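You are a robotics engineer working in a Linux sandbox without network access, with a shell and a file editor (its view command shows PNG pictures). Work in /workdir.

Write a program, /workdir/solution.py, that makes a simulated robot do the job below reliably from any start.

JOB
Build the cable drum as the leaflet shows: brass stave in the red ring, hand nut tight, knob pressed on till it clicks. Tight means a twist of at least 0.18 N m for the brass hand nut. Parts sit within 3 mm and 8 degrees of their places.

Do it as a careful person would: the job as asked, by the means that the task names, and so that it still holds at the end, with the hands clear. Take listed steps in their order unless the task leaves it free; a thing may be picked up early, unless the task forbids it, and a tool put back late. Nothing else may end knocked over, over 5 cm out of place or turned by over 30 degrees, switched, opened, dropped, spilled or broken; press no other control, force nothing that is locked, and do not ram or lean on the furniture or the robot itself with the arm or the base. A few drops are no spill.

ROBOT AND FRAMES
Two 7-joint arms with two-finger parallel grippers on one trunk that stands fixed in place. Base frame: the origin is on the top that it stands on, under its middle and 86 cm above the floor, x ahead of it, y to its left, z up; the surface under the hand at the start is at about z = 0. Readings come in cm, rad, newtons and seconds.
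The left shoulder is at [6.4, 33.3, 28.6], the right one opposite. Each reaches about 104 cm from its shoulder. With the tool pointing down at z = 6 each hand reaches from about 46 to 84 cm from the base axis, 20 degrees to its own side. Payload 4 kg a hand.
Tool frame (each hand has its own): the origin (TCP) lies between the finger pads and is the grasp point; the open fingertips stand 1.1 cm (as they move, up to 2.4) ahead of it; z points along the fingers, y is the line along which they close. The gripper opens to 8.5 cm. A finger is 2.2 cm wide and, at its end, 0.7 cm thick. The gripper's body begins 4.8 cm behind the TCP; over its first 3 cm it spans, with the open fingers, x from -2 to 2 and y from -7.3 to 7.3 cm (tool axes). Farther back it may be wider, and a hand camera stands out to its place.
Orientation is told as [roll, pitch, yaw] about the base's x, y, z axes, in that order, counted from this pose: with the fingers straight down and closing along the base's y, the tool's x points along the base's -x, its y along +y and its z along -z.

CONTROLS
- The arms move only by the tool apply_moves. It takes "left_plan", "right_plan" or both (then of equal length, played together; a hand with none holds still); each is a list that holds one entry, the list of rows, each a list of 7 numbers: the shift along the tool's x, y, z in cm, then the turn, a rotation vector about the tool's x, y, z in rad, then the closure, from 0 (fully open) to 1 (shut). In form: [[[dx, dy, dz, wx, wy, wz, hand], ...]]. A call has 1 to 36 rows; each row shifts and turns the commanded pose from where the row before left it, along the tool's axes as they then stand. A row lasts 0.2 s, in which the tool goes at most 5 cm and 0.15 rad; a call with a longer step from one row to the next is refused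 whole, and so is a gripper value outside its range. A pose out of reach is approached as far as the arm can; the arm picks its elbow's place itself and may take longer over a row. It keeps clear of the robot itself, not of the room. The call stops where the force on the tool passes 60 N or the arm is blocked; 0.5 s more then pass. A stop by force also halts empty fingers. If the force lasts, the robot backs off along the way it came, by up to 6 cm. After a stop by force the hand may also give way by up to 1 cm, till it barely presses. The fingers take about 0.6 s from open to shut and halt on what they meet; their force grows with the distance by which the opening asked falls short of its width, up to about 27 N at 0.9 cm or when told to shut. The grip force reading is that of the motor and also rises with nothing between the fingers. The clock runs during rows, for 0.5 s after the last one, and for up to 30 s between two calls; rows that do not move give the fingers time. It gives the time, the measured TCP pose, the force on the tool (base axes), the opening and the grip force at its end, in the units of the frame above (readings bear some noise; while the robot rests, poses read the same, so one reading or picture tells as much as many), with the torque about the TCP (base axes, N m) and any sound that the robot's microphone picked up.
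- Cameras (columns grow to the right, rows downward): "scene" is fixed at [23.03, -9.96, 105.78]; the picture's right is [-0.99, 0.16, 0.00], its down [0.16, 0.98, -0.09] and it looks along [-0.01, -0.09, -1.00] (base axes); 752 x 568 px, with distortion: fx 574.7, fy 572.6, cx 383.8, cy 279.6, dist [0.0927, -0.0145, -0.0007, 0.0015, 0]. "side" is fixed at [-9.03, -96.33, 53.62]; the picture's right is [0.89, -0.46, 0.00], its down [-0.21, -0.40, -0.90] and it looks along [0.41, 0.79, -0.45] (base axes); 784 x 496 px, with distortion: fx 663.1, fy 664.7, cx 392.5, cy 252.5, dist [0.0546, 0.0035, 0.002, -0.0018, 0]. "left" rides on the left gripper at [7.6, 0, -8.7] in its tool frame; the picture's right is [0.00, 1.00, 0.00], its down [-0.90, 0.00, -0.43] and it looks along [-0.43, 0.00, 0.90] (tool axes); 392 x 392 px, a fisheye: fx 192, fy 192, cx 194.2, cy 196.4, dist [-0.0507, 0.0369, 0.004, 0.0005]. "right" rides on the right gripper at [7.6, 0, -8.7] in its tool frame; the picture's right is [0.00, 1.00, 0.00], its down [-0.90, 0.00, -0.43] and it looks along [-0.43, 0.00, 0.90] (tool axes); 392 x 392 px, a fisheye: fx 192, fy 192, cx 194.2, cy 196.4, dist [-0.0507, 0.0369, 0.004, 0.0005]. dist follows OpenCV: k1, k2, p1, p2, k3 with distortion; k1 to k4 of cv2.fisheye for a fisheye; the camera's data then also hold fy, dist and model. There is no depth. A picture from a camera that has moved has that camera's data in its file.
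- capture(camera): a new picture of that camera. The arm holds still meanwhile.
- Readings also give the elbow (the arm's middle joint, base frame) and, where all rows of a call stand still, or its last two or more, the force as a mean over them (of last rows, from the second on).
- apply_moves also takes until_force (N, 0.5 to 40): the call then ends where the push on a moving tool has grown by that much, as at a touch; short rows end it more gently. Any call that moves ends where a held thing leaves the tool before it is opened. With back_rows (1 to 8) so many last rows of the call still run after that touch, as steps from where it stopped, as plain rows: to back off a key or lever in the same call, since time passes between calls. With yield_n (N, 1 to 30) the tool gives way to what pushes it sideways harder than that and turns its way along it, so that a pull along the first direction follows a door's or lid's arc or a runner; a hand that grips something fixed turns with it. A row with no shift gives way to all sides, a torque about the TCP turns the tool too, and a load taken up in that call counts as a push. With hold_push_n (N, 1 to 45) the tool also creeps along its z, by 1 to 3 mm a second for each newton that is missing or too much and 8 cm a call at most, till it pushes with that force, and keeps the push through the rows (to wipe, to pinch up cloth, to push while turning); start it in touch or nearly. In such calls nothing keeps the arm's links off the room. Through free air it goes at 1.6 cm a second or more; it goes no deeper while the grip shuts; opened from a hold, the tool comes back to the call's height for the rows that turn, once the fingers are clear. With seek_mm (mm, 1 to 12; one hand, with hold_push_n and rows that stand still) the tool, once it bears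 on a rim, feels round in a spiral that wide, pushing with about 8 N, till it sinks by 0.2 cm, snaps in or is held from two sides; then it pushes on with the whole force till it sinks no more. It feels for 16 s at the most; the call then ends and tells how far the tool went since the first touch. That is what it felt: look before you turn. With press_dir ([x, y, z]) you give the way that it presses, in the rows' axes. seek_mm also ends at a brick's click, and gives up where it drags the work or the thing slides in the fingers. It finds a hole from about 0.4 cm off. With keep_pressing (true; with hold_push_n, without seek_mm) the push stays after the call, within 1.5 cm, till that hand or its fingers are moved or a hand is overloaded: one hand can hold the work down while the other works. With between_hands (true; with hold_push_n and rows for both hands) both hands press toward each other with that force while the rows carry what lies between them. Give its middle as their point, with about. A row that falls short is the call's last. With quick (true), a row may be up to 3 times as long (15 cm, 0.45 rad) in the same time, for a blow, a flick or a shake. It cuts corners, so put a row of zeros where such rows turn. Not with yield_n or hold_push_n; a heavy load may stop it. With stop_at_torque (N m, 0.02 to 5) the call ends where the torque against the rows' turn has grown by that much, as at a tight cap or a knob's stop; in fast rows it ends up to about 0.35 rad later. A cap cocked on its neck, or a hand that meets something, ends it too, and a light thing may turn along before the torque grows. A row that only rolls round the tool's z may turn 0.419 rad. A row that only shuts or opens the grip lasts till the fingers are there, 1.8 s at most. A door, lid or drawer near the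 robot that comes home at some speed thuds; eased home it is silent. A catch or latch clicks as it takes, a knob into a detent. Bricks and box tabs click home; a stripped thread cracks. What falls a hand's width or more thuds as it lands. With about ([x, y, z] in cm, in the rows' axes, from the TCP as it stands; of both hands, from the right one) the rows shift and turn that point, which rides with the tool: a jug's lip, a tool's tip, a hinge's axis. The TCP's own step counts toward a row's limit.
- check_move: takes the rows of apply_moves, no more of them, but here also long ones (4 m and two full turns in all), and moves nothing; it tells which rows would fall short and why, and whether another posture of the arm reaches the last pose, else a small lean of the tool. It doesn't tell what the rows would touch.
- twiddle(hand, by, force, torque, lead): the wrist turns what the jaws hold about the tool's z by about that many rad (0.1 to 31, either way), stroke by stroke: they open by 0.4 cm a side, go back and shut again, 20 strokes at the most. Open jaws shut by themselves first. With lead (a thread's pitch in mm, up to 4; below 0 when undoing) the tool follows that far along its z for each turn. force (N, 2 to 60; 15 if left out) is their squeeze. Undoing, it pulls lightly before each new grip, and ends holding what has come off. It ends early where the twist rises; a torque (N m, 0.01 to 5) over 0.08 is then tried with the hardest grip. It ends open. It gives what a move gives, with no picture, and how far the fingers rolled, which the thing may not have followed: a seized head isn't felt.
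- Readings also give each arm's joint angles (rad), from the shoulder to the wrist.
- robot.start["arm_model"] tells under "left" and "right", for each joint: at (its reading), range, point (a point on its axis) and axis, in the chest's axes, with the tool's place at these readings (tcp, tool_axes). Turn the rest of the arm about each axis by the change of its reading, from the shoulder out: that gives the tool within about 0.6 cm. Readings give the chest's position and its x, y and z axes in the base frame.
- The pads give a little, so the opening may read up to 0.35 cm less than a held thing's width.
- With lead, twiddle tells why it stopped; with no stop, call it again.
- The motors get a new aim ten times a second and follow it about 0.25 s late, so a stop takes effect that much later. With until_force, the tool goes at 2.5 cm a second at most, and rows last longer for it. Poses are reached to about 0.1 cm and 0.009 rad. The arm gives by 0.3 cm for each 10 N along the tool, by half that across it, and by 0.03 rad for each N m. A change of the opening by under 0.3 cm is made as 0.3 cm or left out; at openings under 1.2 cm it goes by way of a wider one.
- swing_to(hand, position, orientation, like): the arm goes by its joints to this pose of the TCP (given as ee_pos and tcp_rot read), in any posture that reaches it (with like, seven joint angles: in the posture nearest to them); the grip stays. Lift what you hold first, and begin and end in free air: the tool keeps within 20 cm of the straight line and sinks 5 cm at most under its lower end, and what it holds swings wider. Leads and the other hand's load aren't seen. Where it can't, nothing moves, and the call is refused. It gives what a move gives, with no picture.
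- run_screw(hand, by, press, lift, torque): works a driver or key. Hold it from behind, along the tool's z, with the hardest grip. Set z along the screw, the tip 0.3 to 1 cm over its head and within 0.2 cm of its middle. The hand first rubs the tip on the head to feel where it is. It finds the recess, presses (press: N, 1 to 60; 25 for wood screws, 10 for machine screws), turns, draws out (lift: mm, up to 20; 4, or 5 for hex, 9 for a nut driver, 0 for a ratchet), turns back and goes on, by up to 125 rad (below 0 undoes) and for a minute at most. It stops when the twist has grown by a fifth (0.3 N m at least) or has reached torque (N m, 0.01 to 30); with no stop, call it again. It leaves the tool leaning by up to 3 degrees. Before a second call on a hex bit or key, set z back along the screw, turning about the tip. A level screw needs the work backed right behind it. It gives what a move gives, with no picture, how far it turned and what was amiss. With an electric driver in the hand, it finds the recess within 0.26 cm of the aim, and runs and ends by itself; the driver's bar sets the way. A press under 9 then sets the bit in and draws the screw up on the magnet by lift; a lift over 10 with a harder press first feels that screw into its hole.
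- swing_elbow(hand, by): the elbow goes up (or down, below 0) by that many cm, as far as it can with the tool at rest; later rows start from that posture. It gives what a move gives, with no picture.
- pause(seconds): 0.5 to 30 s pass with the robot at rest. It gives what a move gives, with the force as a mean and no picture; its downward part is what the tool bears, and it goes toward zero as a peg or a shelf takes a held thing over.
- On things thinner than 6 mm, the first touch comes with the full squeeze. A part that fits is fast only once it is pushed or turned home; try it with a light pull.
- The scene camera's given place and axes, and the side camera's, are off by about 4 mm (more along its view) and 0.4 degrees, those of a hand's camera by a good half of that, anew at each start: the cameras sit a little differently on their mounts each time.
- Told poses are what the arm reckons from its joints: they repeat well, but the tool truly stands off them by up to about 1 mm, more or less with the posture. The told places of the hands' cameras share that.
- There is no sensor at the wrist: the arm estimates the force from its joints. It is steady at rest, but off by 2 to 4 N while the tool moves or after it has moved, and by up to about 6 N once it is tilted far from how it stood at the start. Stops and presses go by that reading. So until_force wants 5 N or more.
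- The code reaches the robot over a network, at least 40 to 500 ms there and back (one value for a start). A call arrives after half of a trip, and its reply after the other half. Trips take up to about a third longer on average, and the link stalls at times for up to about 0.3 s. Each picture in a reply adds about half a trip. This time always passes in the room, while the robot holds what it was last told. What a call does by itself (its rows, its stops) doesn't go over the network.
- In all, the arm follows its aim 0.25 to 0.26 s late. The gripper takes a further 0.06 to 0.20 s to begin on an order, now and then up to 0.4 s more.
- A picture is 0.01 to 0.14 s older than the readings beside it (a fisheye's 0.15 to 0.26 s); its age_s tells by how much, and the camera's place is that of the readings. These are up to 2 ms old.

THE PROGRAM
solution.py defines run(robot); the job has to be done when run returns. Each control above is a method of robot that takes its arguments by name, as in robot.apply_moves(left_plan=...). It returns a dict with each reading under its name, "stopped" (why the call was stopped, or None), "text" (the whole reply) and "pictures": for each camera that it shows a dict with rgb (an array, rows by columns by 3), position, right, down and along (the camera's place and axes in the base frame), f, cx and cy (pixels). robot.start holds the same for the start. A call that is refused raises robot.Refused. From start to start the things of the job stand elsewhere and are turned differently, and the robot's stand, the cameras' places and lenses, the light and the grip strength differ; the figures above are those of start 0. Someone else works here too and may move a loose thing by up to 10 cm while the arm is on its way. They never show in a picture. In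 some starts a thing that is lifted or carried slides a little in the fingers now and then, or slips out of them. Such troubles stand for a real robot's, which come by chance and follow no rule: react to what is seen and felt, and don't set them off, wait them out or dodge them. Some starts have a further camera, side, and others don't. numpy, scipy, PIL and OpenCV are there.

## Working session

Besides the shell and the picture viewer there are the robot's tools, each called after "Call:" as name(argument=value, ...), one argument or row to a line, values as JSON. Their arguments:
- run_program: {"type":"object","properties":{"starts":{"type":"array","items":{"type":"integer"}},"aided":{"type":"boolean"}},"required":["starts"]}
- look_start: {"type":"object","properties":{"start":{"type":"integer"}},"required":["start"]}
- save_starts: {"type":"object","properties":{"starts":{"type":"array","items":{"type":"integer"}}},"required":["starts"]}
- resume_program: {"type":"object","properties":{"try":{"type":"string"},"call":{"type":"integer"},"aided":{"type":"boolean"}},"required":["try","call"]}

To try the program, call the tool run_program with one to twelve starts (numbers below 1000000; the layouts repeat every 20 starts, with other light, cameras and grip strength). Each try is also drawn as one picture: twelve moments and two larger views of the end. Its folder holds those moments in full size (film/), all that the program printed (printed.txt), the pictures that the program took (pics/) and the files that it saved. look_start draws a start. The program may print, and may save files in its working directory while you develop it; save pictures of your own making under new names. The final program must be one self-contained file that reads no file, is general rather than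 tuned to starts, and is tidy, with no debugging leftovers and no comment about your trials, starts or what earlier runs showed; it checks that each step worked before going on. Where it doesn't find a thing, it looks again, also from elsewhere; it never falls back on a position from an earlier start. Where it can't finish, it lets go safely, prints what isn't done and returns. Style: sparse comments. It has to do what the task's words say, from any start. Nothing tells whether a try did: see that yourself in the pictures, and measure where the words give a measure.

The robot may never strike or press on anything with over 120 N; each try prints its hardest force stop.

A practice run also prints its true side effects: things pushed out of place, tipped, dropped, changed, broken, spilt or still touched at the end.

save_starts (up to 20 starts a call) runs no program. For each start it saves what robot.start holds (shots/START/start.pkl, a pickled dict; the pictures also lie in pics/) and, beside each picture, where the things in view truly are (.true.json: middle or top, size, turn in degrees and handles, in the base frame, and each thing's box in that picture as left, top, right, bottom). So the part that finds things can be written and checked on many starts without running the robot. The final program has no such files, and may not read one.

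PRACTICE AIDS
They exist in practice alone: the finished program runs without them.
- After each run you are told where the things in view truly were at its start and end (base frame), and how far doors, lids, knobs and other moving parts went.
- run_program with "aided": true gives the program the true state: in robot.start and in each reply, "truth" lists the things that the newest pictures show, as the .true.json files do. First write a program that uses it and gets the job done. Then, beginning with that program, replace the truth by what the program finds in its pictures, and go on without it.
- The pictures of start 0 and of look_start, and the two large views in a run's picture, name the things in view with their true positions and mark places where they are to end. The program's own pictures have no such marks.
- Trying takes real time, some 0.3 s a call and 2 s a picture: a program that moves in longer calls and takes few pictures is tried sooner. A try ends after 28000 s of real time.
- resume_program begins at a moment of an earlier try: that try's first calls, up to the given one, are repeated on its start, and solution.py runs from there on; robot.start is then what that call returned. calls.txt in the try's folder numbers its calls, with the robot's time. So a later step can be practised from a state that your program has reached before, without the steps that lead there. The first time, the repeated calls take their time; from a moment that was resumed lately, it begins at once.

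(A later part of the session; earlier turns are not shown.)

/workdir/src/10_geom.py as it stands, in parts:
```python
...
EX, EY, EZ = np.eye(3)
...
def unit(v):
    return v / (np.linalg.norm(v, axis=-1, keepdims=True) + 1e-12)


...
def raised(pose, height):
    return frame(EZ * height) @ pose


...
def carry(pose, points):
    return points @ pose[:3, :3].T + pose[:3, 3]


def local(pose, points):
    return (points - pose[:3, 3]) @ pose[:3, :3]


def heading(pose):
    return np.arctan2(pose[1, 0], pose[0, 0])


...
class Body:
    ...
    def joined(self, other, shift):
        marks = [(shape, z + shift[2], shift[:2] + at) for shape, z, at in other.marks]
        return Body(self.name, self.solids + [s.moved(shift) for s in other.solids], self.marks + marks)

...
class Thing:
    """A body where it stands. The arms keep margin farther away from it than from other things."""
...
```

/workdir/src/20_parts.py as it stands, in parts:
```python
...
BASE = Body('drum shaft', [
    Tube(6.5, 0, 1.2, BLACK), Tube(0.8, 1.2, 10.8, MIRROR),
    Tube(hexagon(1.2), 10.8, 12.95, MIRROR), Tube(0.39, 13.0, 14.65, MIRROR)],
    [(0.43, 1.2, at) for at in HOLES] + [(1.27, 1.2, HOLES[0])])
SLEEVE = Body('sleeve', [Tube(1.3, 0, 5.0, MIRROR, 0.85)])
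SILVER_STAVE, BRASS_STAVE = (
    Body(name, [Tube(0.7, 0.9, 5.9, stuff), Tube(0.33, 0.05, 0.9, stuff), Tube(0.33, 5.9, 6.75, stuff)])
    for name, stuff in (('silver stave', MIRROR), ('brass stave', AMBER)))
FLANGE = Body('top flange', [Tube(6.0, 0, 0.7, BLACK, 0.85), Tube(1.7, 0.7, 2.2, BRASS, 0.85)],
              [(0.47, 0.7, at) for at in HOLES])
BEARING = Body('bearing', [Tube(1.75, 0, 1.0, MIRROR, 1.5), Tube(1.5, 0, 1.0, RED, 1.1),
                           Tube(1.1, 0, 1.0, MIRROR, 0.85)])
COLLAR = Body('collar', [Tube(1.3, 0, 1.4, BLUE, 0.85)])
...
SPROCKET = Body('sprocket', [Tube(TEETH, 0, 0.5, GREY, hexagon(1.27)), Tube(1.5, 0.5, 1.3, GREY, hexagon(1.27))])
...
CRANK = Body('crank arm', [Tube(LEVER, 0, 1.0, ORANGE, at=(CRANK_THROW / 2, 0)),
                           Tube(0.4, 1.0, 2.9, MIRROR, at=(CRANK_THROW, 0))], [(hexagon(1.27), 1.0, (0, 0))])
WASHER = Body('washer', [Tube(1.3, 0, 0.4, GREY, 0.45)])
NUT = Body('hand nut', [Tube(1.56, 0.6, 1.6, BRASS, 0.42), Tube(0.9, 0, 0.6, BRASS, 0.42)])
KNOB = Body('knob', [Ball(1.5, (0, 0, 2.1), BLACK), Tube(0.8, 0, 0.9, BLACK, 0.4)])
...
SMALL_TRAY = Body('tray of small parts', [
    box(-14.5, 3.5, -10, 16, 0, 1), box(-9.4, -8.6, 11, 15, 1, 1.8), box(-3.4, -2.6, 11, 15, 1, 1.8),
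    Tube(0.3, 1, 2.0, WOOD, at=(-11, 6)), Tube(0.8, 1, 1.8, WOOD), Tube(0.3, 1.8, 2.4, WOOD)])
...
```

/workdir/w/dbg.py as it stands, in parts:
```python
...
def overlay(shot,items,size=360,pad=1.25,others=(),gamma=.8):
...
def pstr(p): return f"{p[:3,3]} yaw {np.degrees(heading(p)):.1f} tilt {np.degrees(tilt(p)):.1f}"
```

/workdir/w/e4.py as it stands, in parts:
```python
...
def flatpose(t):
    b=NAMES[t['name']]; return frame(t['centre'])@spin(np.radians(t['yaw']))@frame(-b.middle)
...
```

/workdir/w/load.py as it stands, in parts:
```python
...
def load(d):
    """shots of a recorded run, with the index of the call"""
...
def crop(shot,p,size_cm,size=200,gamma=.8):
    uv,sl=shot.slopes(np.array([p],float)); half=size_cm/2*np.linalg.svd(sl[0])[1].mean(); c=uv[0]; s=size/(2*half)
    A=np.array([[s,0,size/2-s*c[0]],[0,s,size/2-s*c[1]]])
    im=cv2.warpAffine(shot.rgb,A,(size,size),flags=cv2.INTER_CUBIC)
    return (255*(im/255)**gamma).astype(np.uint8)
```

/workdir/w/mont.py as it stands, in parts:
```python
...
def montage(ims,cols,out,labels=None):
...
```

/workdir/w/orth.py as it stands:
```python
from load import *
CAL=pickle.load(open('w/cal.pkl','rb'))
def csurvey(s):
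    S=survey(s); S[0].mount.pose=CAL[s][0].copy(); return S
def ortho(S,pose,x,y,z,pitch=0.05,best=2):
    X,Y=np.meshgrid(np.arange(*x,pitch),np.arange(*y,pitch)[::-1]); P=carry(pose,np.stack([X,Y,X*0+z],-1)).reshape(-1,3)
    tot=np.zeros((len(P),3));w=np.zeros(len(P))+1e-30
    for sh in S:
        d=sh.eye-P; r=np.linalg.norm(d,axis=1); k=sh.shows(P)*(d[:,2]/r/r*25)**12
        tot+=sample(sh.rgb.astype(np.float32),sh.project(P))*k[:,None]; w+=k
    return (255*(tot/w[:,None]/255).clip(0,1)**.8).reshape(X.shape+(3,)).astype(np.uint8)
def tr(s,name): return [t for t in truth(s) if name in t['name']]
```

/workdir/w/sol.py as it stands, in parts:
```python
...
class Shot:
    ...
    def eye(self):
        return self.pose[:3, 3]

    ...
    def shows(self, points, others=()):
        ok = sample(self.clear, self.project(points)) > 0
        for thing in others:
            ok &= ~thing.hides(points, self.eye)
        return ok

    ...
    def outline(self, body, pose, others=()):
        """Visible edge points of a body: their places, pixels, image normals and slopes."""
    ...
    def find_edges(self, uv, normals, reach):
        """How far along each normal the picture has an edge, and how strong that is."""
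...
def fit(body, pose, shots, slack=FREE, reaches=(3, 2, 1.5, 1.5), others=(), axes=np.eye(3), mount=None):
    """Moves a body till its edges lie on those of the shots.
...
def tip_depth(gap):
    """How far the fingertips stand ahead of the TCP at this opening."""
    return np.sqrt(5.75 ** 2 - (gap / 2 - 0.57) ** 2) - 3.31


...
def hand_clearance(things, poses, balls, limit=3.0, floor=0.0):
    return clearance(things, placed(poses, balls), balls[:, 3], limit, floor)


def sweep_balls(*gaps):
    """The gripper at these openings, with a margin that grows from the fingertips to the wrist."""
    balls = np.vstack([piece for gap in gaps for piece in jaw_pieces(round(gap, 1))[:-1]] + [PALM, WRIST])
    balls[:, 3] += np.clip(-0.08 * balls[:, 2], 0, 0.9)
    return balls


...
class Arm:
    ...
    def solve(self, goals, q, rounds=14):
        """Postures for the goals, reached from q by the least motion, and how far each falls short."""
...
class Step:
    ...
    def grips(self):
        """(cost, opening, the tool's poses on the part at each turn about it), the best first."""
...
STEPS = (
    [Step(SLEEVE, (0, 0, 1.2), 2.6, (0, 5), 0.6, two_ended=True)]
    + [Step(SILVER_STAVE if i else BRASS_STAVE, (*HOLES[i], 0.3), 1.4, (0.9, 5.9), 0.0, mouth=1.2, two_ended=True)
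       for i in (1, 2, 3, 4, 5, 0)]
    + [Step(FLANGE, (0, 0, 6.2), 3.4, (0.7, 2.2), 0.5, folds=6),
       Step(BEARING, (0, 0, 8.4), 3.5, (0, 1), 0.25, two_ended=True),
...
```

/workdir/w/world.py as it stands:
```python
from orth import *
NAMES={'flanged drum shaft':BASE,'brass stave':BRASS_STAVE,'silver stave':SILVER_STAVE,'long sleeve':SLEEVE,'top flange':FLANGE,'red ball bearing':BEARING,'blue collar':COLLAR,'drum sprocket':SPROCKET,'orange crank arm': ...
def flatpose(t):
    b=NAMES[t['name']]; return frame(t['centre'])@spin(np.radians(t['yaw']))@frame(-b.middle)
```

```bash
cd /workdir && grep -v '^left_\|^right_\|^chest\|^right j' runs/009_start0/printed.txt | cut -c1-170; python3 - <<'E'
import pickle
st,log=pickle.load(open('/workdir/runs/009_start0/rec.pkl','rb'))
for n,kw,o in log:
    if n=='twiddle' or 'seek_mm' in kw: print(n,[l for l in o['text'].split('\n') if not l.startswith(('left_','right_','chest'))],{k:o[k] for k in o if not k.startswith(('left_','right_','chest','text','truth'))})
E
```

```text
15
sleeve 39 lean 30 d [-0.01  0.02 -0.  ] sup 0.71 e [ 0.05  0.04 -0.04] None gap 2.52 [ 1. -3.  2.]
   held [-0.02  0.01  0.  ] tilt 0.2 0.55 base [-0.01 -0.01] -0.1 0.75
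   held [ 0.05 -0.03 -0.  ] tilt 0.2 0.63 base [ 0.01 -0.04] 0.7 0.70
   from [ 0.07 -0.01 13.76] to [-0.05  0.04  0.02] stopped in row 29 (right hand): the forc [ 1. -0.  2.]
silver stave 63 lean 0 d [-0.02 -0.   -0.  ] sup 0.59 e [-0.09  0.06  0.  ] None gap 1.39 [-0. -1.  1.]
   held [0. 0. 0.] tilt 0.3 0.00 base [-0.03  0.05] -0.6 0.72
   held [0. 0. 0.] tilt 0.3 0.00 base [ 0.06 -0.01] -0.1 0.73
   from [-0.02 -0.06  1.18] to [-0.09  0.09  0.01] stopped in row 3 (right hand): the force [0. 0. 1.]
silver stave 87 lean 0 d [-0.03  0.01 -0.  ] sup 0.52 e [ 0.06  0.01 -0.06] None gap 1.39 [0. 0. 2.]
   held [ 0.01 -0.04 -0.  ] tilt 0.3 0.40 base [-0.04 -0.  ] 0.3 0.68
   held [ 0.06  0.02 -0.  ] tilt 0.2 0.54 base [0.01 0.01] -0.1 0.66
   from [-0.04  0.01  1.21] to [0.04 0.   0.02] stopped in row 4 (right hand): the force [ 0. -0.  2.]
silver stave 113 lean -15 d [-0.02 -0.06 -0.  ] sup 0.58 e [ 0.02 -0.04 -0.03] None gap 1.39 [-0.  0.  2.]
   held [ 0.11  0.04 -0.  ] tilt 0.6 0.52 base [0.01 0.03] -0.5 0.74
   held [ 0.01 -0.01 -0.  ] tilt 0.4 0.56 base [ 0.02 -0.03] -0.2 0.73
   from [-0.09  0.04  1.15] to [ 0.03 -0.01  0.02] stopped in row 3 (right hand): the force [-2.  0.  1.]
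silver stave 138 lean 0 d [ 0.02  0.06 -0.  ] sup 0.50 e [ 0.06  0.01 -0.05] None gap 1.39 [ 0. -1.  2.]
   held [ 0.12  0.01 -0.  ] tilt 0.7 0.50 base [-0.02  0.  ] 0.1 0.59
   held [-0.01 -0.01 -0.  ] tilt 0.3 0.52 base [ 0.01 -0.01] 0.1 0.60
   from [-0.01  0.04  1.19] to [-0.01 -0.03 -0.04] stopped in row 3 (right hand): the force [ 0. -0.  2.]
silver stave 163 lean 0 d [ 0.04 -0.   -0.  ] sup 0.67 e [ 0.01 -0.   -0.02] None gap 1.39 [-0. -1.  1.]
   held [0. 0. 0.] tilt 0.1 0.00 base [-0.01  0.04] 0.2 0.58
   held [0. 0. 0.] tilt 0.4 0.00 base [ 0.03 -0.02] -0.2 0.57
   from [-0.02  0.01  1.12] to [ 0.07  0.01 -0.01] stopped in row 3 (right hand): the force [-1. -0.  1.]
brass stave 189 lean 0 d [ 0.02 -0.04 -0.  ] sup 0.59 e [-0.08  0.05  0.08] None gap 1.39 [-0. -1. -0.]
   held [0. 0. 0.] tilt 0.1 0.00 base [-0.02  0.01] 0.5 0.55
   held [0. 0. 0.] tilt 0.1 0.00 base [-0.01  0.03] -0.0 0.56
   from [ 0.05 -0.    1.16] to [-0.03 -0.05 -0.05] stopped in row 3 (right hand): the force [ 0. -1.  1.]
top flange 215 lean 30 d [ 0.01 -0.02 -0.  ] sup 0.75 e [ 0.03 -0.   -0.  ] None gap 3.4 [-1.  1.  0.]
   held [-0.05  0.   -0.02] tilt 0.4 0.71 base [ 0.02 -0.08] -0.4 0.53
   held [-0.   -0.01 -0.01] tilt 0.0 0.70 base [-0.02  0.02] -2.5 0.54
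   from [ 0.06 -0.04  8.79] to [0.02 0.02 0.84] stopped in row 19 (right hand): the forc [ 0.  2. -3.]
   seek [-0.39 -0.15 -0.15] stopped in row 8 (right hand): it sank and bears again, or is held from two sides; the commanded pose is now the measured one [ 1. -0. -2.]
3, -2.618]
the right tool went since the first touch: [-0.37, -0.12, -0.91]
stopped in row 8 (right hand): it sank and bears again, or is held from two sides; the commanded pose is now the measured one
bearing 241 lean 15 d [ 0.    0.01 -0.  ] sup 0.51 e [-0.06 -0.05  0.  ] None gap 3.37 [-0. -0. -0.]
   held [ 0.02  0.   -0.02] tilt 0.2 0.49 base [-0.35 -0.17] -0.2 0.59
   held [ 0.02  0.01 -0.02] tilt 0.3 0.53 base [0.02 0.03] -0.2 0.56
   from [ 0.03 -0.06  6.58] to [-0.    0.01 -0.1 ] stopped in row 14 (right hand): the forc [-0. -1.  2.]
collar 266 lean 30 d [ 0.03 -0.01 -0.  ] sup 0.79 e [ 0.03 -0.06 -0.07] None gap 2.52 [ 0. -2.  0.]
   held [-0.01  0.   -0.  ] tilt 0.1 0.70 base [-0.02 -0.01] 1.1 0.66
   held [-0.01 -0.   -0.  ] tilt 0.2 0.70 base [0.02 0.01] -0.2 0.60
   from [0.01 0.   5.61] to [-0.02  0.01 -0.03] stopped in row 12 (right hand): the forc [0. 0. 1.]
sprocket 290 lean 15 d [0.01 0.03 0.  ] sup 0.52 e [-0.03 -0.04 -0.03] None gap 2.84 [ 0. -1.  0.]
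   held [-0.01  0.01  0.01] tilt 0.2 0.31 base [-0.02 -0.01] -0.8 0.46
   held [0. 0. 0.] tilt 0.6 0.35 base [ 0.03 -0.03] 0.3 0.52
   from [-0.02  0.07  4.16] to [-0.02 -0.01  0.86] stopped in row 9 (right hand): the force [ 0. -0.  1.]
   seek [-0.18 -0.61  0.22] stopped in row 8 (right hand): it sank and bears again, or is held from two sides; the commanded pose is now the measured one [ 2. -0.  1.]
83, -2.793]
the right tool went since the first touch: [-0.18, -0.6, -0.63]
stopped in row 8 (right hand): it sank and bears again, or is held from two sides; the commanded pose is now the measured one
crank arm 316 lean 0 d [-0.05 -0.04 -0.  ] sup 0.47 e [ 0.04 -0.03  0.06] None gap 2.75 [-2. -1.  1.]
   held [-0.07  0.01 -0.09] tilt 1.3 0.58 base [-0.12 -0.27] 2.5 0.29
   held [ 0.03 -0.01 -0.04] tilt 0.4 0.54 base [-0.13 -0.25] 3.1 0.52
   from [0.01 0.02 2.81] to [-0.03  0.01 -0.09] None [-2. -0.  4.]
washer no plan
hand nut 340 lean 0 d [0.04 0.01 0.  ] sup 0.66 e [ 0.02 -0.01  0.06] None gap 3.08 [ 1.  0. -0.]
   held [ 0.01 -0.04  0.  ] tilt 0.4 0.57 base [-0.    0.01] 1.4 0.48
   held [-0.01  0.02  0.  ] tilt 0.4 0.54 base [-0.05 -0.  ] 0.5 0.47
   from [ 0.01 -0.01  1.49] to [0.04 0.02 0.65] stopped in row 4 (right hand): the force [ 0. -1.  2.]
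   twiddle [0.04 0.05 0.39] time: 598.0
   twiddle [0.01 0.04 0.05] time: 670.9
   twiddle [ 0.07 -0.02 -0.22] time: 736.1
knob 368 lean 0 d [-0.07 -0.08 -0.  ] sup 0.54 e [ 0.02 -0.    0.03] None gap 2.99 [ 1. -1.  1.]
   held [ 0.06 -0.    0.01] tilt 0.3 0.60 base [ 0.03 -0.03] 0.4 0.46
   held [-0.  0.  0.] tilt 0.2 0.58 base [ 0.01 -0.01] 0.2 0.41
   from [-0.05  0.01  2.15] to [0.15 0.03 0.52] stopped in row 5 (right hand): the force [2. 2. 0.]
   press [ 0.28  0.13 -1.3 ] time: 774.0
heard: snap
calls 385 sim [778.7] real 1485 robot 1443 clock 16:12:53
apply_moves ['time: 342.6', "right joints allow a turn about the tool's z of: [6.283, -2.618]", 'the right tool went since the first touch: [-0.37, -0.12, -0.91]', 'stopped in row 8 (right hand): it sank and bears again, or is held from two sides; the commanded pose is now the measured one'] {'stopped': 'stopped in row 8 (right hand): it sank and bears again, or is held from two sides; the commanded pose is now the measured one', 'time': 342.6, "right joints allow a turn about the tool's z of": [6.283, -2.618], 'the right tool went since the first touch': [-0.37, -0.12, -0.91], 'stopped in row 8 (right hand)': 'it sank and bears again, or is held from two sides; the commanded pose is now the measured one', 'pictures': {}}
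apply_moves ['time: 458.3', "right joints allow a turn about the tool's z of: [6.283, -2.793]", 'the right tool went since the first touch: [-0.18, -0.6, -0.63]', 'stopped in row 8 (right hand): it sank and bears again, or is held from two sides; the commanded pose is now the measured one'] {'stopped': 'stopped in row 8 (right hand): it sank and bears again, or is held from two sides; the commanded pose is now the measured one', 'time': 458.3, "right joints allow a turn about the tool's z of": [6.283, -2.793], 'the right tool went since the first touch': [-0.18, -0.6, -0.63], 'stopped in row 8 (right hand)': 'it sank and bears again, or is held from two sides; the commanded pose is now the measured one', 'pictures': {}}
twiddle ['time: 598.0', 'fingers rolled: 15.533', 'strokes: 6'] {'stopped': None, 'time': 598.0, 'fingers rolled': 15.533, 'strokes': 6, 'pictures': {}}
twiddle ['time: 670.9', 'fingers rolled: 15.533', 'strokes: 6'] {'stopped': None, 'time': 670.9, 'fingers rolled': 15.533, 'strokes': 6, 'pictures': {}}
twiddle ['time: 736.1', 'fingers rolled: 13.963', 'strokes: 5'] {'stopped': None, 'time': 736.1, 'fingers rolled': 13.963, 'strokes': 5, 'pictures': {}}
```

View /workdir/runs/009_start0/film.png

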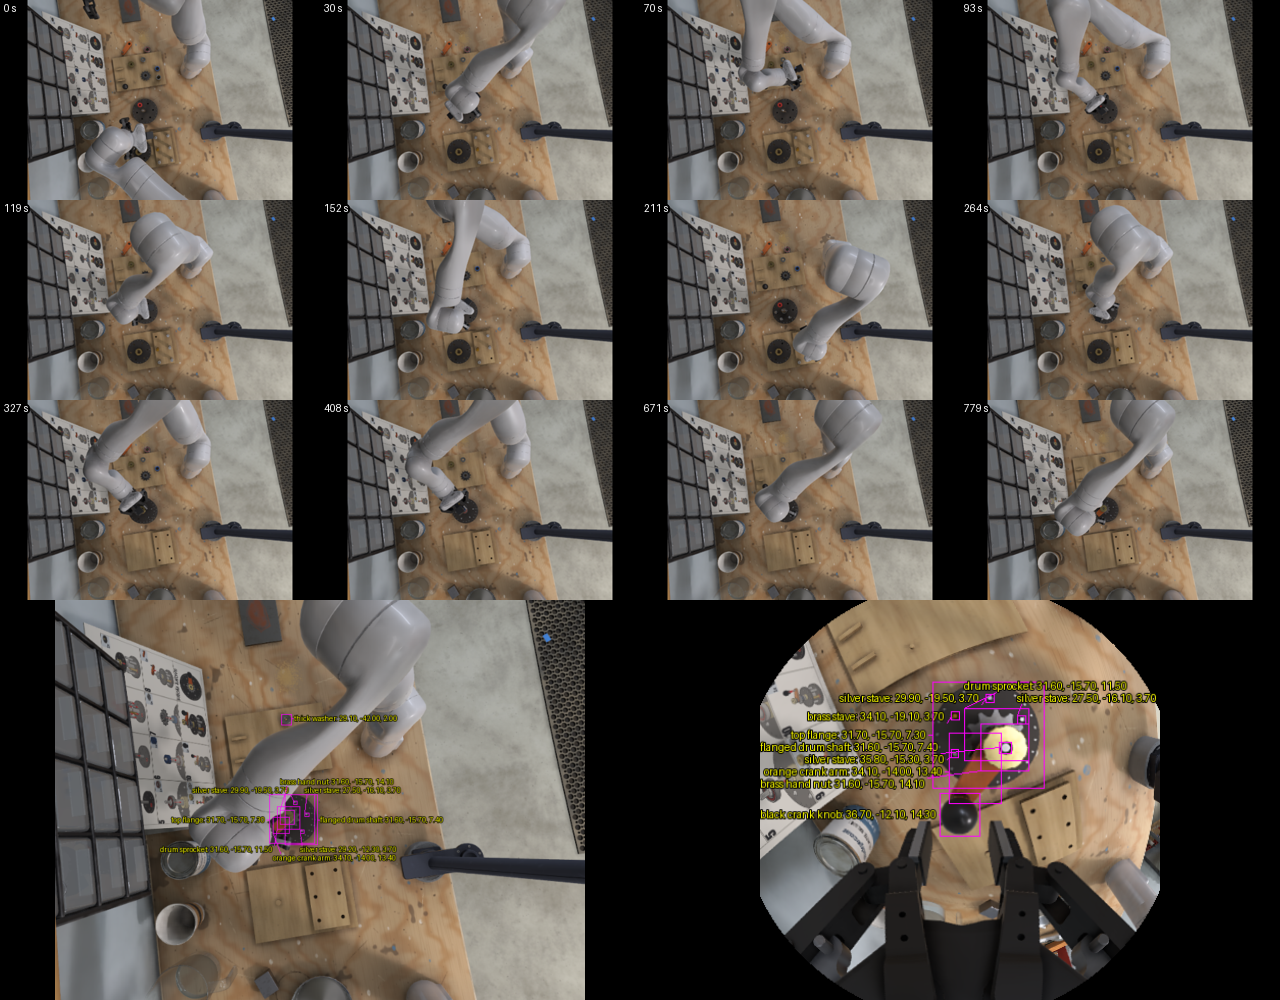

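```bash
cd /workdir && cat > w/mk.py <<'E'
from world import *
BODY={b.name:b for b in NAMES.values()}
def marks(d):
    st,log,S=load(d); M=pickle.load(open(d+'/marks.pkl','rb')); by={s.call:s for s in S}
    return st,log,by,M
E
python3 - <<'E'
import sys; sys.path.insert(0,'/workdir/w')
from mk import *
st,log,by,M=marks('runs/009_start0')
ims=[];lab=[]
for tag,i,mp,th in M:
    s=by[i]; s.mount.pose=mp
    if i<205: continue
    if tag=='place' and (tag,th[0][0]) in lab: continue
    lab.append((tag,th[0][0]))
    if tag=='done': p=carry(th[0][1],np.array([1.5,0,12])); ims.append(crop(s,p,13,270))
    else: ims.append(crop(s,carry(th[0][1],BODY[th[0][0]].middle),2.6*BODY[th[0][0]].reach+1,270))
idx=[k for k,l in enumerate(lab) if k<4 or k>=12]
montage([ims[k] for k in idx],4,'w/m.png',[lab[k] for k in idx])
E
```

```text
(no output)
```

View /workdir/w/m.png

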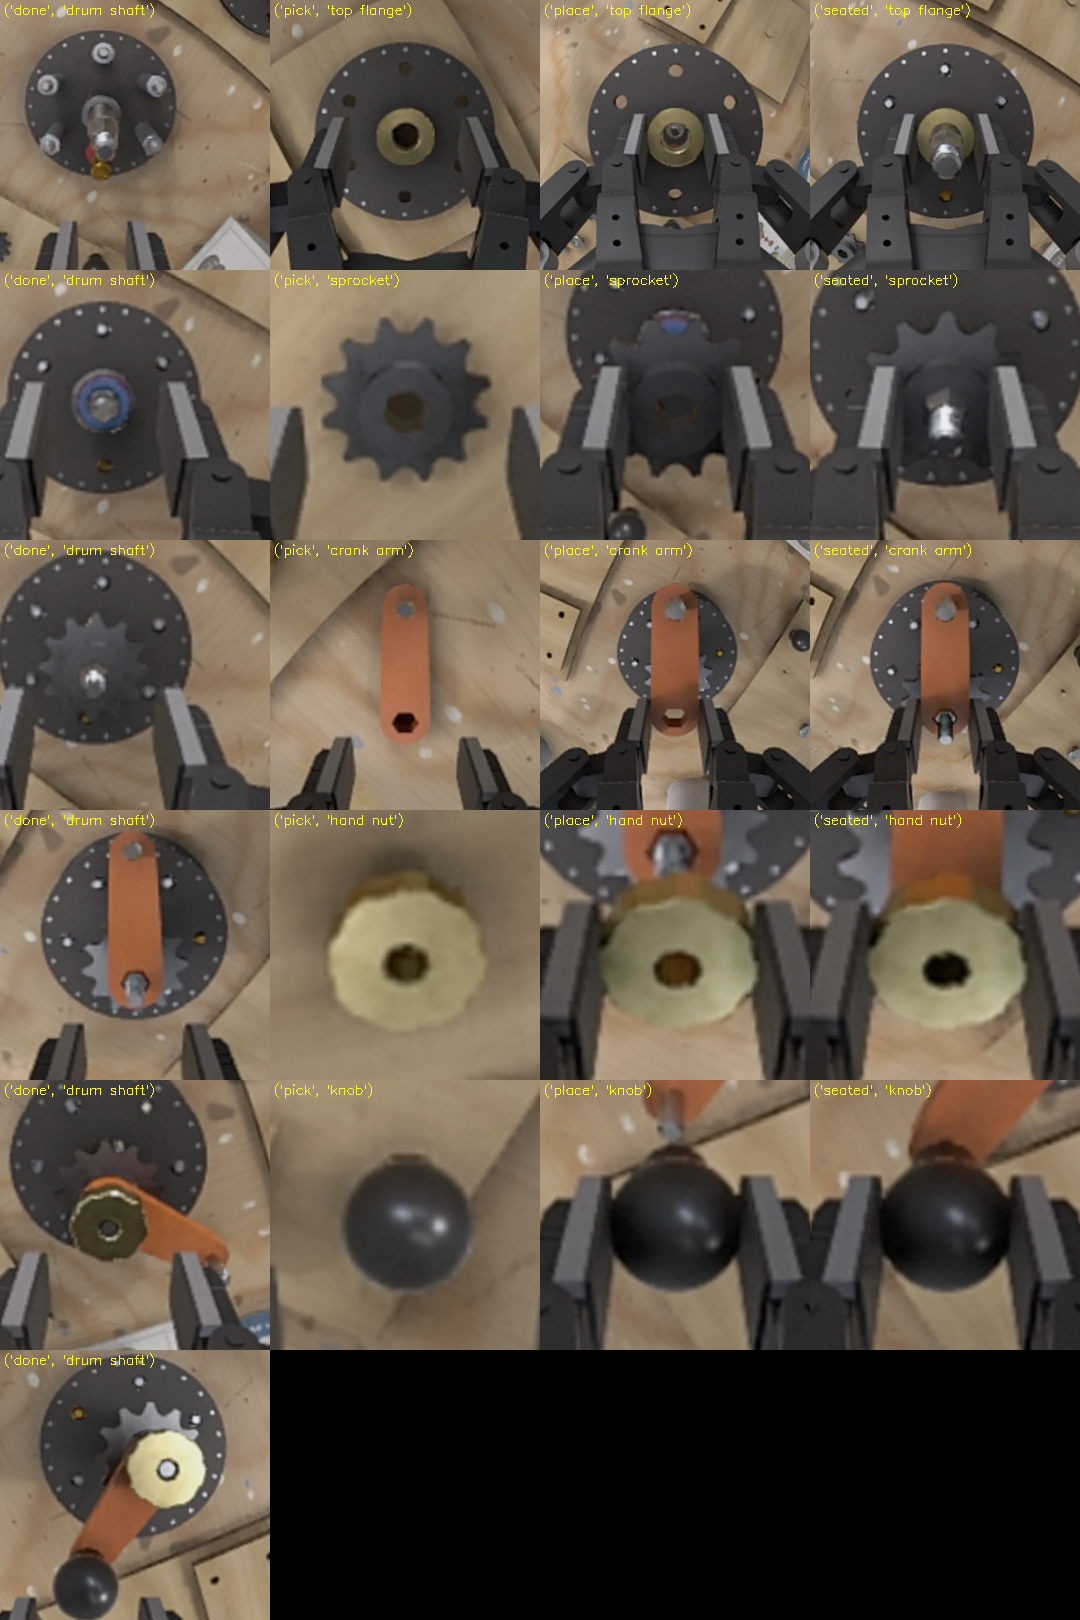

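```bash
cd /workdir && python3 - <<'E'
import sys; sys.path.insert(0,'/workdir/w')
from mk import *
st,log,by,M=marks('runs/009_start0')
ims=[];lab=[]
for tag,i,mp,th in M:
    s=by[i]; s.mount.pose=mp
    if th[0][0]=='sprocket':
        ims.append(overlay(s,[(SPROCKET,th[0][1])],300,1.15,gamma=.55)); lab.append(tag)
        print(tag,pstr(th[0][1]),pstr(th[-1][1]))
# oblique close views
for body,pose in ((CRANK,flatpose(tr(0,'crank arm')[0])),(NUT,flatpose(tr(0,'nut')[0])),(SPROCKET,flatpose(tr(0,'sprocket')[0])),(WASHER,flatpose(tr(0,'washer')[0]))):
    p=carry(pose,body.middle); c=[]
    lim={CRANK:310,NUT:335,SPROCKET:285,WASHER:999}[body]
    for i,s in by.items():
        d=s.eye-p; r=np.linalg.norm(d)
        if i<lim and s.shows(carry(pose,body.hull)).all(): c.append((r/np.sqrt(1-(d[2]/r)**2)**1.5,i))
    for _,i in sorted(c)[:(4 if body is CRANK else 3 if body is NUT else 2 if body is SPROCKET else 3)]: ims.append(crop(by[i],p,2.5*body.reach,300,.7)); lab.append(i)
montage(ims,4,'w/m.png',lab)
E
```

```text
pick [ 29.107 -33.466   1.05 ] yaw -90.2 tilt 0.0 [ 29.107 -33.466   1.05 ] yaw -90.2 tilt 0.0
place [ 31.962 -15.162  16.657] yaw -91.6 tilt 0.2 [ 31.917 -15.215   0.005] yaw 27.8 tilt 0.0
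place [ 31.945 -15.178  15.359] yaw -91.9 tilt 0.6 [ 31.948 -15.24    0.005] yaw 28.1 tilt 0.0
seated [ 31.764 -15.851  11.01 ] yaw -92.9 tilt 0.1 [ 31.948 -15.24    0.005] yaw 28.1 tilt 0.0
```

View /workdir/w/m.png

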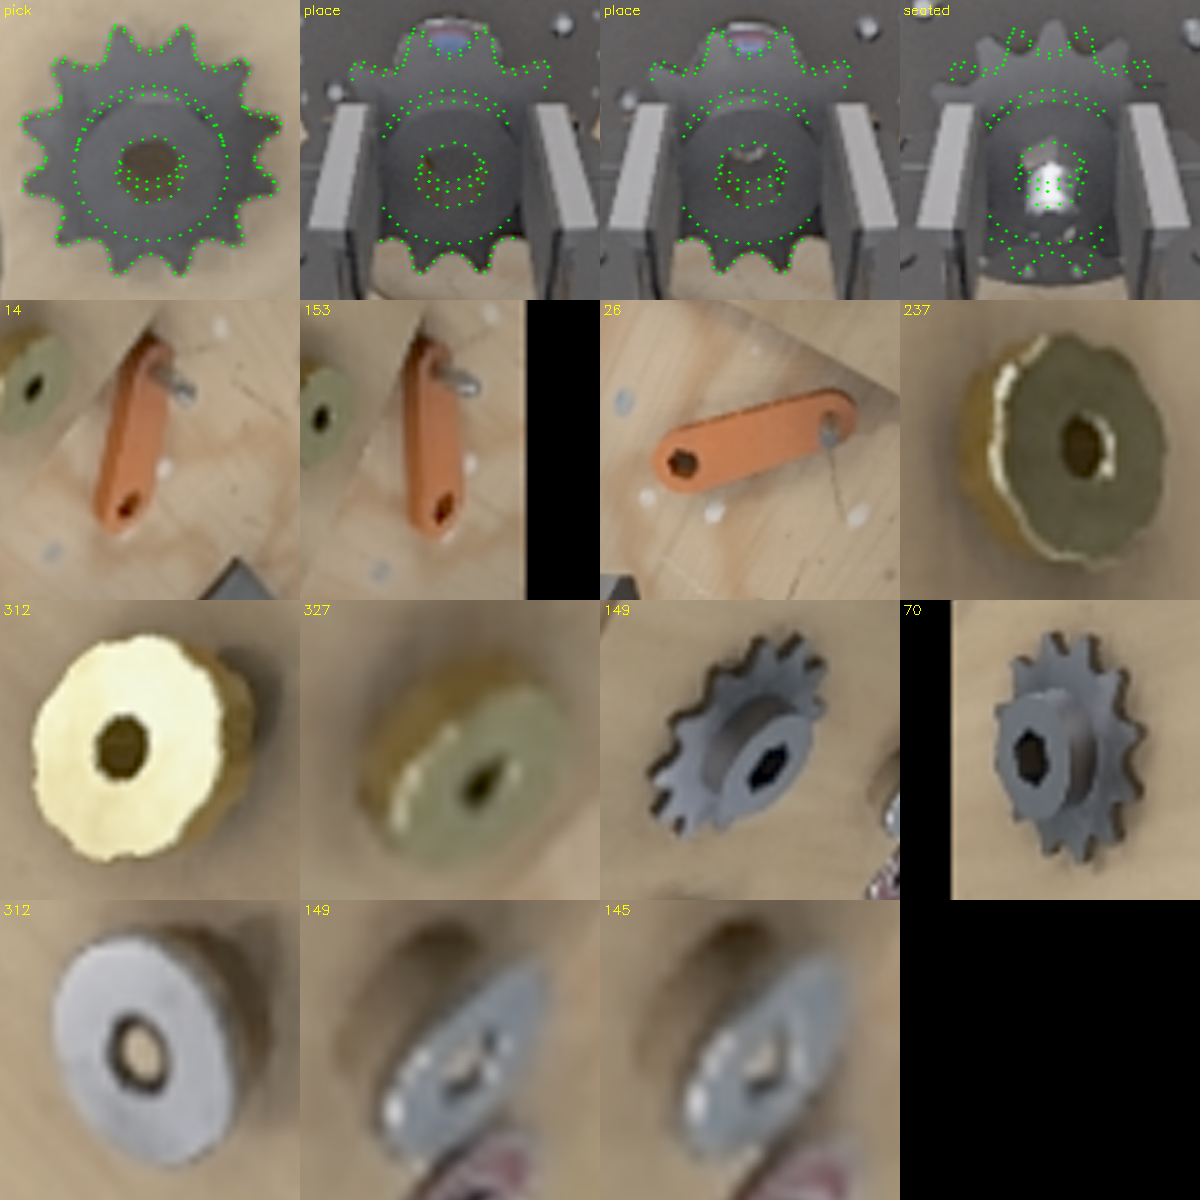

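```bash
cd /workdir && python3 - <<'E'
import sys; sys.path.insert(0,'/workdir/w')
from mk import *
st,log,by,M=marks('runs/009_start0')
for tag,i,mp,th in M:
    T=log[i][2]['truth']
    if i<60 or i>200:
        out=[]
        for n,p in th:
            c=carry(p,BODY[n].middle); t=[t for t in T if NAMES[t['name']].name==n]
            if t: t=min(t,key=lambda t:np.linalg.norm(c-t['centre'])); out.append(f"{n[:6]} d{(c-t['centre']).round(2)} yaw {np.degrees(heading(p)):.1f}/{t['yaw']:.0f} tilt {t['tilt']}")
        print(i,tag,' | '.join(out))
print([ (t['name'][:9],t['centre'][2],t['foot_top_z'],t['tilt']) for t in log[367][2]['truth'] or log[364][2]['truth']])
E
```

```text
35 pick sleeve d[-0.01  0.02 -0.  ] yaw -90.0/-90 tilt 0
43 place sleeve d[0.02 0.09 0.06] yaw -164.3/-164 tilt 0 | drum s d[ 0.03  0.03 -0.08] yaw 30.5/31 tilt 0
46 place sleeve d[ 0.01 -0.06  0.04] yaw -164.3/-164 tilt 0 | drum s d[ 0.05 -0.01 -0.07] yaw 31.3/31 tilt 0
50 seated sleeve d[0.01 0.04 0.02] yaw -163.9/-164 tilt 0 | drum s d[ 0.05 -0.01 -0.07] yaw 31.3/31 tilt 0
54 done drum s d[ 0.05 -0.01 -0.07] yaw 31.3/31 tilt 0
59 pick silver d[-0.02 -0.   -0.  ] yaw -90.0/-90 tilt 0
201 seated brass  d[-0.02 -0.07 -0.04] yaw -73.8/-74 tilt 1 | drum s d[ 0.05  0.08 -0.07] yaw 31.0/31 tilt 0
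205 done drum s d[ 0.05  0.08 -0.07] yaw 31.0/31 tilt 0
211 pick top fl d[ 0.01 -0.02 -0.  ] yaw -89.7/-90 tilt 0
220 place top fl d[-0.02 -0.03 -0.  ] yaw -29.1/-29 tilt 0 | drum s d[ 0.08  0.01 -0.07] yaw 30.6/31 tilt 0
223 place top fl d[-0.02 -0.03 -0.04] yaw -29.3/-29 tilt 0 | drum s d[ 0.06  0.02 -0.07] yaw 28.1/31 tilt 0
228 seated top fl d[-0.02 -0.01 -0.12] yaw -31.3/-31 tilt 0 | drum s d[ 0.36  0.12 -0.07] yaw 28.1/30 tilt 0
232 done drum s d[ 0.36  0.12 -0.07] yaw 28.1/30 tilt 0
237 pick bearin d[ 0.    0.01 -0.  ] yaw 111.0/111 tilt 0
245 place bearin d[-0.02  0.05 -0.03] yaw 133.2/133 tilt 0 | drum s d[ 0.01 -0.05 -0.07] yaw 28.0/30 tilt 0
248 place bearin d[ 0.   -0.03 -0.03] yaw 132.7/132 tilt 0 | drum s d[ 0.04 -0.01 -0.07] yaw 27.7/30 tilt 0
252 seated bearin d[ 0.03 -0.   -0.1 ] yaw 132.7/132 tilt 0 | drum s d[ 0.04 -0.01 -0.07] yaw 27.7/30 tilt 0
256 done drum s d[ 0.04 -0.01 -0.07] yaw 27.7/30 tilt 0
262 pick collar d[ 0.03 -0.01 -0.  ] yaw 70.0/70 tilt 0
270 place collar d[ 0.04 -0.01  0.03] yaw 12.7/12 tilt 0 | drum s d[ 0.02 -0.02 -0.07] yaw 28.8/30 tilt 0
273 place collar d[ 0.04 -0.   -0.03] yaw 13.7/13 tilt 0 | drum s d[ 0.03 -0.01 -0.07] yaw 28.6/30 tilt 0
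277 seated collar d[ 0.01  0.01 -0.02] yaw 13.7/13 tilt 0 | drum s d[ 0.03 -0.01 -0.07] yaw 28.6/30 tilt 0
281 done drum s d[ 0.03 -0.01 -0.07] yaw 28.6/30 tilt 0
286 pick sprock d[0.01 0.03 0.  ] yaw -90.2/-90 tilt 0
295 place sprock d[-0.04  0.04  0.01] yaw -91.6/-91 tilt 0 | drum s d[ 0.02 -0.01 -0.07] yaw 27.8/30 tilt 0
298 place sprock d[-0.06  0.03  0.01] yaw -91.9/-92 tilt 0 | drum s d[ 0.05 -0.04 -0.07] yaw 28.1/30 tilt 0
303 seated sprock d[ 0.07 -0.05 -0.04] yaw -92.9/-79 tilt 0 | drum s d[ 0.25  0.56 -0.07] yaw 28.1/36 tilt 0
307 done drum s d[ 0.25  0.56 -0.07] yaw 28.1/36 tilt 0
312 pick crank  d[-0.06 -0.03 -0.  ] yaw 47.4/47 tilt 0
320 place crank  d[-0.01 -0.07 -0.02] yaw 28.0/28 tilt 0 | drum s d[ 0.13  0.29 -0.07] yaw 30.6/36 tilt 0
323 place crank  d[-0.02 -0.07 -0.02] yaw 30.8/31 tilt 1 | drum s d[ 0.    0.04 -0.07] yaw 33.7/36 tilt 0
327 seated crank  d[-0.06 -0.06 -0.04] yaw 34.0/34 tilt 1 | drum s d[ 0.    0.04 -0.07] yaw 33.7/36 tilt 0
331 done drum s d[ 0.    0.04 -0.07] yaw 33.7/36 tilt 0
336 pick hand n d[0.04 0.01 0.  ] yaw 90.0/90 tilt 0
344 place hand n d[0.01 0.09 0.03] yaw 138.6/139 tilt 0 | drum s d[-0.    0.05 -0.07] yaw 35.1/36 tilt 0
347 place hand n d[0.05 0.   0.03] yaw 140.0/140 tilt 0 | drum s d[-0.05  0.05 -0.07] yaw 35.6/36 tilt 0
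351 seated hand n d[-0.   -0.03  0.06] yaw 140.9/141 tilt 0 | drum s d[-0.05 -0.05 -0.07] yaw 35.6/36 tilt 0
358 done drum s d[ 0.05 -0.05 -0.07] yaw 35.6/36 tilt 0
364 pick knob d[-0.07 -0.08 -0.  ] yaw 59.0/59 tilt 0
372 place knob d[-0.   -0.04  0.03] yaw 95.8/95 tilt 0 | drum s d[ 0.09 -0.08 -0.07] yaw 36.0/36 tilt 0
375 place knob d[-0.01 -0.08 -0.02] yaw 95.8/95 tilt 1 | drum s d[ 0.1  -0.09 -0.07] yaw 36.3/36 tilt 0
379 seated knob d[ 0.06 -0.01  0.04] yaw 96.3/96 tilt 2 | drum s d[ 0.1  -0.09 -0.07] yaw 36.3/36 tilt 0
384 done drum s d[ 0.1  -0.09 -0.07] yaw 36.3/35 tilt 0
[('flanged d', 7.4, [0.0, 14.7], 0), ('brass sta', 3.7, [0.3, 7.1], 0), ('silver st', 3.7, [0.3, 7.1], 0), ('silver st', 3.7, [0.3, 7.1], 0), ('silver st', 3.7, [0.3, 7.1], 0), ('silver st', 3.7, [0.3, 7.1], 0), ('silver st', 3.7, [0.3, 7.1], 0), ('long slee', 3.7, [1.2, 6.2], 0), ('top flang', 7.3, [6.2, 8.4], 0), ('red ball ', 8.9, [8.4, 9.4], 0), ('blue coll', 10.1, [9.4, 10.8], 0), ('drum spro', 11.5, [10.8, 12.1], 0), ('orange cr', 13.4, [11.5, 15.3], 6), ('thick was', 2.0, [1.8, 2.2], 0), ('brass han', 14.1, [13.3, 14.9], 0), ('black cra', 2.8, [1.0, 4.6], 0)]
```

```bash
cd /workdir
python3 - <<'E'
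import sys; sys.path.insert(0,'/workdir/w')
from mk import *
from mock import Mock
st=STEPS[12]; print(st.body.name,len(st.grips),[ (round(c,1),round(np.degrees(np.arcsin(g[0][2,0]))),carry(g[0],EZ*tip_depth(2.6)).round(2)) for c,o,g in st.grips[:12]])
w=flatpose(tr(0,'washer')[0]); tray=Thing(SMALL_TRAY,raised(w,-w[2,3]))
drum=BASE
for s in STEPS[:12]: drum=drum.joined(s.body,s.seat[:3,3])
D=Thing(drum,CAL[0][1])
for c,o,g in st.grips[:12]:
    print(hand_clearance([tray],w@g,sweep_balls(o,2.6)).max().round(2),hand_clearance([D],D.pose@st.seat@g,sweep_balls(3.4,2.6)).max().round(2))
E
```

```text
washer 480 [(np.float64(0.0), 15, array([-0.21,  0.  , -0.57])), (np.float64(0.0), 15, array([-0.31,  0.  , -0.96])), (np.float64(0.1), 15, array([-0.14,  0.  , -0.33])), (np.float64(0.4), 0, array([ 0. ,  0. , -0.6])), (np.float64(0.4), 0, array([ 0.,  0., -1.])), (np.float64(0.4), 15, array([-0.69,  0.  , -0.44])), (np.float64(0.4), 15, array([-0.79,  0.  , -0.83])), (np.float64(0.4), 15, array([ 0.17,  0.  , -1.09])), (np.float64(0.4), 15, array([-0.63,  0.  , -0.2 ])), (np.float64(0.4), 15, array([-0.09,  0.  , -0.14])), (np.float64(0.4), 15, array([ 0.28,  0.  , -0.7 ])), (np.float64(0.4), 30, array([-0.4 ,  0.  , -0.49]))]
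-0.07 -0.06
-0.45 -0.1
0.17 -0.06
0.17 -0.06
-0.23 -0.1
0.06 -0.07
-0.32 -0.12
-0.58 -0.14
0.3 -0.06
0.37 -0.05
-0.2 -0.08
-0.24 -0.07
```

```bash
cd /workdir && cat > w/shape.py <<'E'
from mk import *
st,log,by,M=marks('runs/009_start0')
by[M[0][1]].mount.pose=M[0][2]
first={}
for tag,i,mp,th in M:
    if tag=='pick': first.setdefault(th[0][0],i)
def views(body,pose,lim,n=14):
    p=carry(pose,body.middle); c=[(np.linalg.norm(s.eye-p),i) for i,s in by.items() if i<=lim and s.shows(carry(pose,body.hull)).mean()>.9]
    return [by[i] for _,i in sorted(c)[:n]]
def resid(body,pose,V,others=()):
    """per solid & rim: mean outward offset in cm and edge strength"""
    out={}
    for s in V:
        f=fit(body,pose,[s],np.array([.1,.1,.01,1e-4,1e-4,.02]),(2,1.5,1.5),others)
        P,uv,n,sl=s.outline(body,f.pose,others); off,strg=s.find_edges(uv,n,2.0); L=local(f.pose,P)
        pull=np.einsum('nij,nj->ni',sl,n); rad=unit(L*(1,1,0))@f.pose[:3,:3].T
        for l,o,g,pu,r in zip(L,off,strg,pull,rad):
            out.setdefault((round(np.hypot(*l[:2]),1),round(l[2],2)),[]).append((pu@r,pu[2],o,g))
    for k in sorted(out):
        a=np.array(out[k]); w=np.clip((a[:,3]-2.5)/9,0,1)
        if len(a)<40: continue
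        x=np.zeros(2)
        for _ in range(6):
            ww=w/(1+((a[:,2]-a[:,:2]@x)/.6)**2)**2; x=np.linalg.solve(a[:,:2].T@(a[:,:2]*ww[:,None])+np.eye(2)*20,a[:,:2].T@(ww*a[:,2]))
        print('  r,z',*k,'n',len(a),'dr,dz',x.round(2),'sup %.2f'%np.mean(w*np.exp(-((a[:,2]-a[:,:2]@x)/.7)**2)))
if __name__=='__main__':
  for b,nm in ((NUT,'nut'),(BEARING,'bearing'),(COLLAR,'collar'),(WASHER,'washer'),(SLEEVE,'sleeve'),(KNOB,'knob'),(FLANGE,'top flange'),(BRASS_STAVE,'brass stave')):
    pose=flatpose(tr(0,nm)[0]); print(nm); resid(b,pose,views(b,pose,first.get(b.name,999)))
E
python3 w/shape.py
```

```text
nut
  r,z 0.4 0.6 n 54 dr,dz [ 0.02 -0.04] sup 0.63
  r,z 0.4 1.6 n 168 dr,dz [-0.01  0.02] sup 0.81
  r,z 1.6 0.6 n 300 dr,dz [0.02 0.05] sup 0.73
  r,z 1.6 1.6 n 602 dr,dz [ 0.   -0.01] sup 0.70
bearing
  r,z 0.8 1.0 n 151 dr,dz [-0.04  0.04] sup 0.76
  r,z 0.9 1.0 n 102 dr,dz [-0.04  0.04] sup 0.76
  r,z 1.1 1.0 n 660 dr,dz [-0.03 -0.02] sup 0.49
  r,z 1.5 1.0 n 924 dr,dz [-0.04 -0.  ] sup 0.59
  r,z 1.7 -0.0 n 145 dr,dz [-0.05 -0.  ] sup 0.29
  r,z 1.7 1.0 n 260 dr,dz [-0.01 -0.03] sup 0.65
  r,z 1.8 -0.0 n 136 dr,dz [-0.    0.01] sup 0.34
  r,z 1.8 1.0 n 279 dr,dz [-0.01 -0.02] sup 0.65
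collar
  r,z 0.8 -0.0 n 42 dr,dz [ 0.01 -0.02] sup 0.42
  r,z 0.8 1.4 n 182 dr,dz [-0.02  0.03] sup 0.90
  r,z 0.9 1.4 n 140 dr,dz [-0.03  0.03] sup 0.89
  r,z 1.3 -0.0 n 267 dr,dz [-0.02  0.07] sup 0.89
  r,z 1.3 1.4 n 504 dr,dz [-0.02 -0.02] sup 0.81
washer
  r,z 0.4 0.4 n 91 dr,dz [-0.01 -0.  ] sup 0.55
  r,z 0.5 0.4 n 77 dr,dz [ 0. -0.] sup 0.62
  r,z 1.3 0.0 n 274 dr,dz [-0.04  0.11] sup 0.46
  r,z 1.3 0.4 n 501 dr,dz [-0.02  0.  ] sup 0.81
sleeve
  r,z 0.8 5.0 n 45 dr,dz [-0.02 -0.04] sup 0.92
  r,z 0.9 5.0 n 47 dr,dz [-0.02 -0.04] sup 0.93
  r,z 1.3 -0.0 n 63 dr,dz [-0.02  0.03] sup 0.93
  r,z 1.3 5.0 n 144 dr,dz [-0.03 -0.02] sup 0.81
knob
  r,z 0.8 -0.0 n 149 dr,dz [0.04 0.02] sup 0.91
top flange
  r,z 0.8 0.7 n 96 dr,dz [ 0.01 -0.01] sup 0.63
  r,z 0.8 2.2 n 163 dr,dz [-0.05 -0.02] sup 0.87
  r,z 0.9 0.7 n 50 dr,dz [-0.02  0.03] sup 0.56
  r,z 0.9 2.2 n 159 dr,dz [-0.05 -0.04] sup 0.89
  r,z 1.7 0.7 n 343 dr,dz [-0.03 -0.  ] sup 0.83
  r,z 1.7 2.2 n 658 dr,dz [ 0.01 -0.04] sup 0.89
  r,z 3.7 0.7 n 80 dr,dz [ 0.05 -0.02] sup 0.75
  r,z 3.8 0.7 n 160 dr,dz [ 0.06 -0.01] sup 0.74
  r,z 3.9 0.7 n 81 dr,dz [ 0.07 -0.02] sup 0.86
  r,z 4.0 0.7 n 81 dr,dz [ 0.12 -0.  ] sup 0.73
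  r,z 4.1 0.7 n 56 dr,dz [ 0.12 -0.04] sup 0.91
  r,z 4.2 0.7 n 81 dr,dz [-0.07  0.01] sup 0.63
  r,z 4.3 0.7 n 84 dr,dz [-0.14 -0.02] sup 0.86
  r,z 4.4 0.7 n 82 dr,dz [-0.09 -0.02] sup 0.82
  r,z 4.5 0.7 n 84 dr,dz [-0.07 -0.01] sup 0.85
  r,z 4.6 0.7 n 167 dr,dz [-0.05 -0.02] sup 0.83
  r,z 4.7 0.7 n 112 dr,dz [-0.05 -0.02] sup 0.84
  r,z 6.0 0.0 n 397 dr,dz [-0.02  0.06] sup 0.95
  r,z 6.0 0.7 n 985 dr,dz [-0.   -0.04] sup 0.80
brass stave
  r,z 0.3 0.05 n 64 dr,dz [-0.02  0.04] sup 0.31
  r,z 0.3 5.9 n 105 dr,dz [0.05 0.03] sup 0.60
  r,z 0.3 6.75 n 166 dr,dz [-0.04 -0.02] sup 0.53
  r,z 0.7 0.9 n 155 dr,dz [-0.02  0.08] sup 0.89
  r,z 0.7 5.9 n 232 dr,dz [ 0.   -0.04] sup 0.65
```

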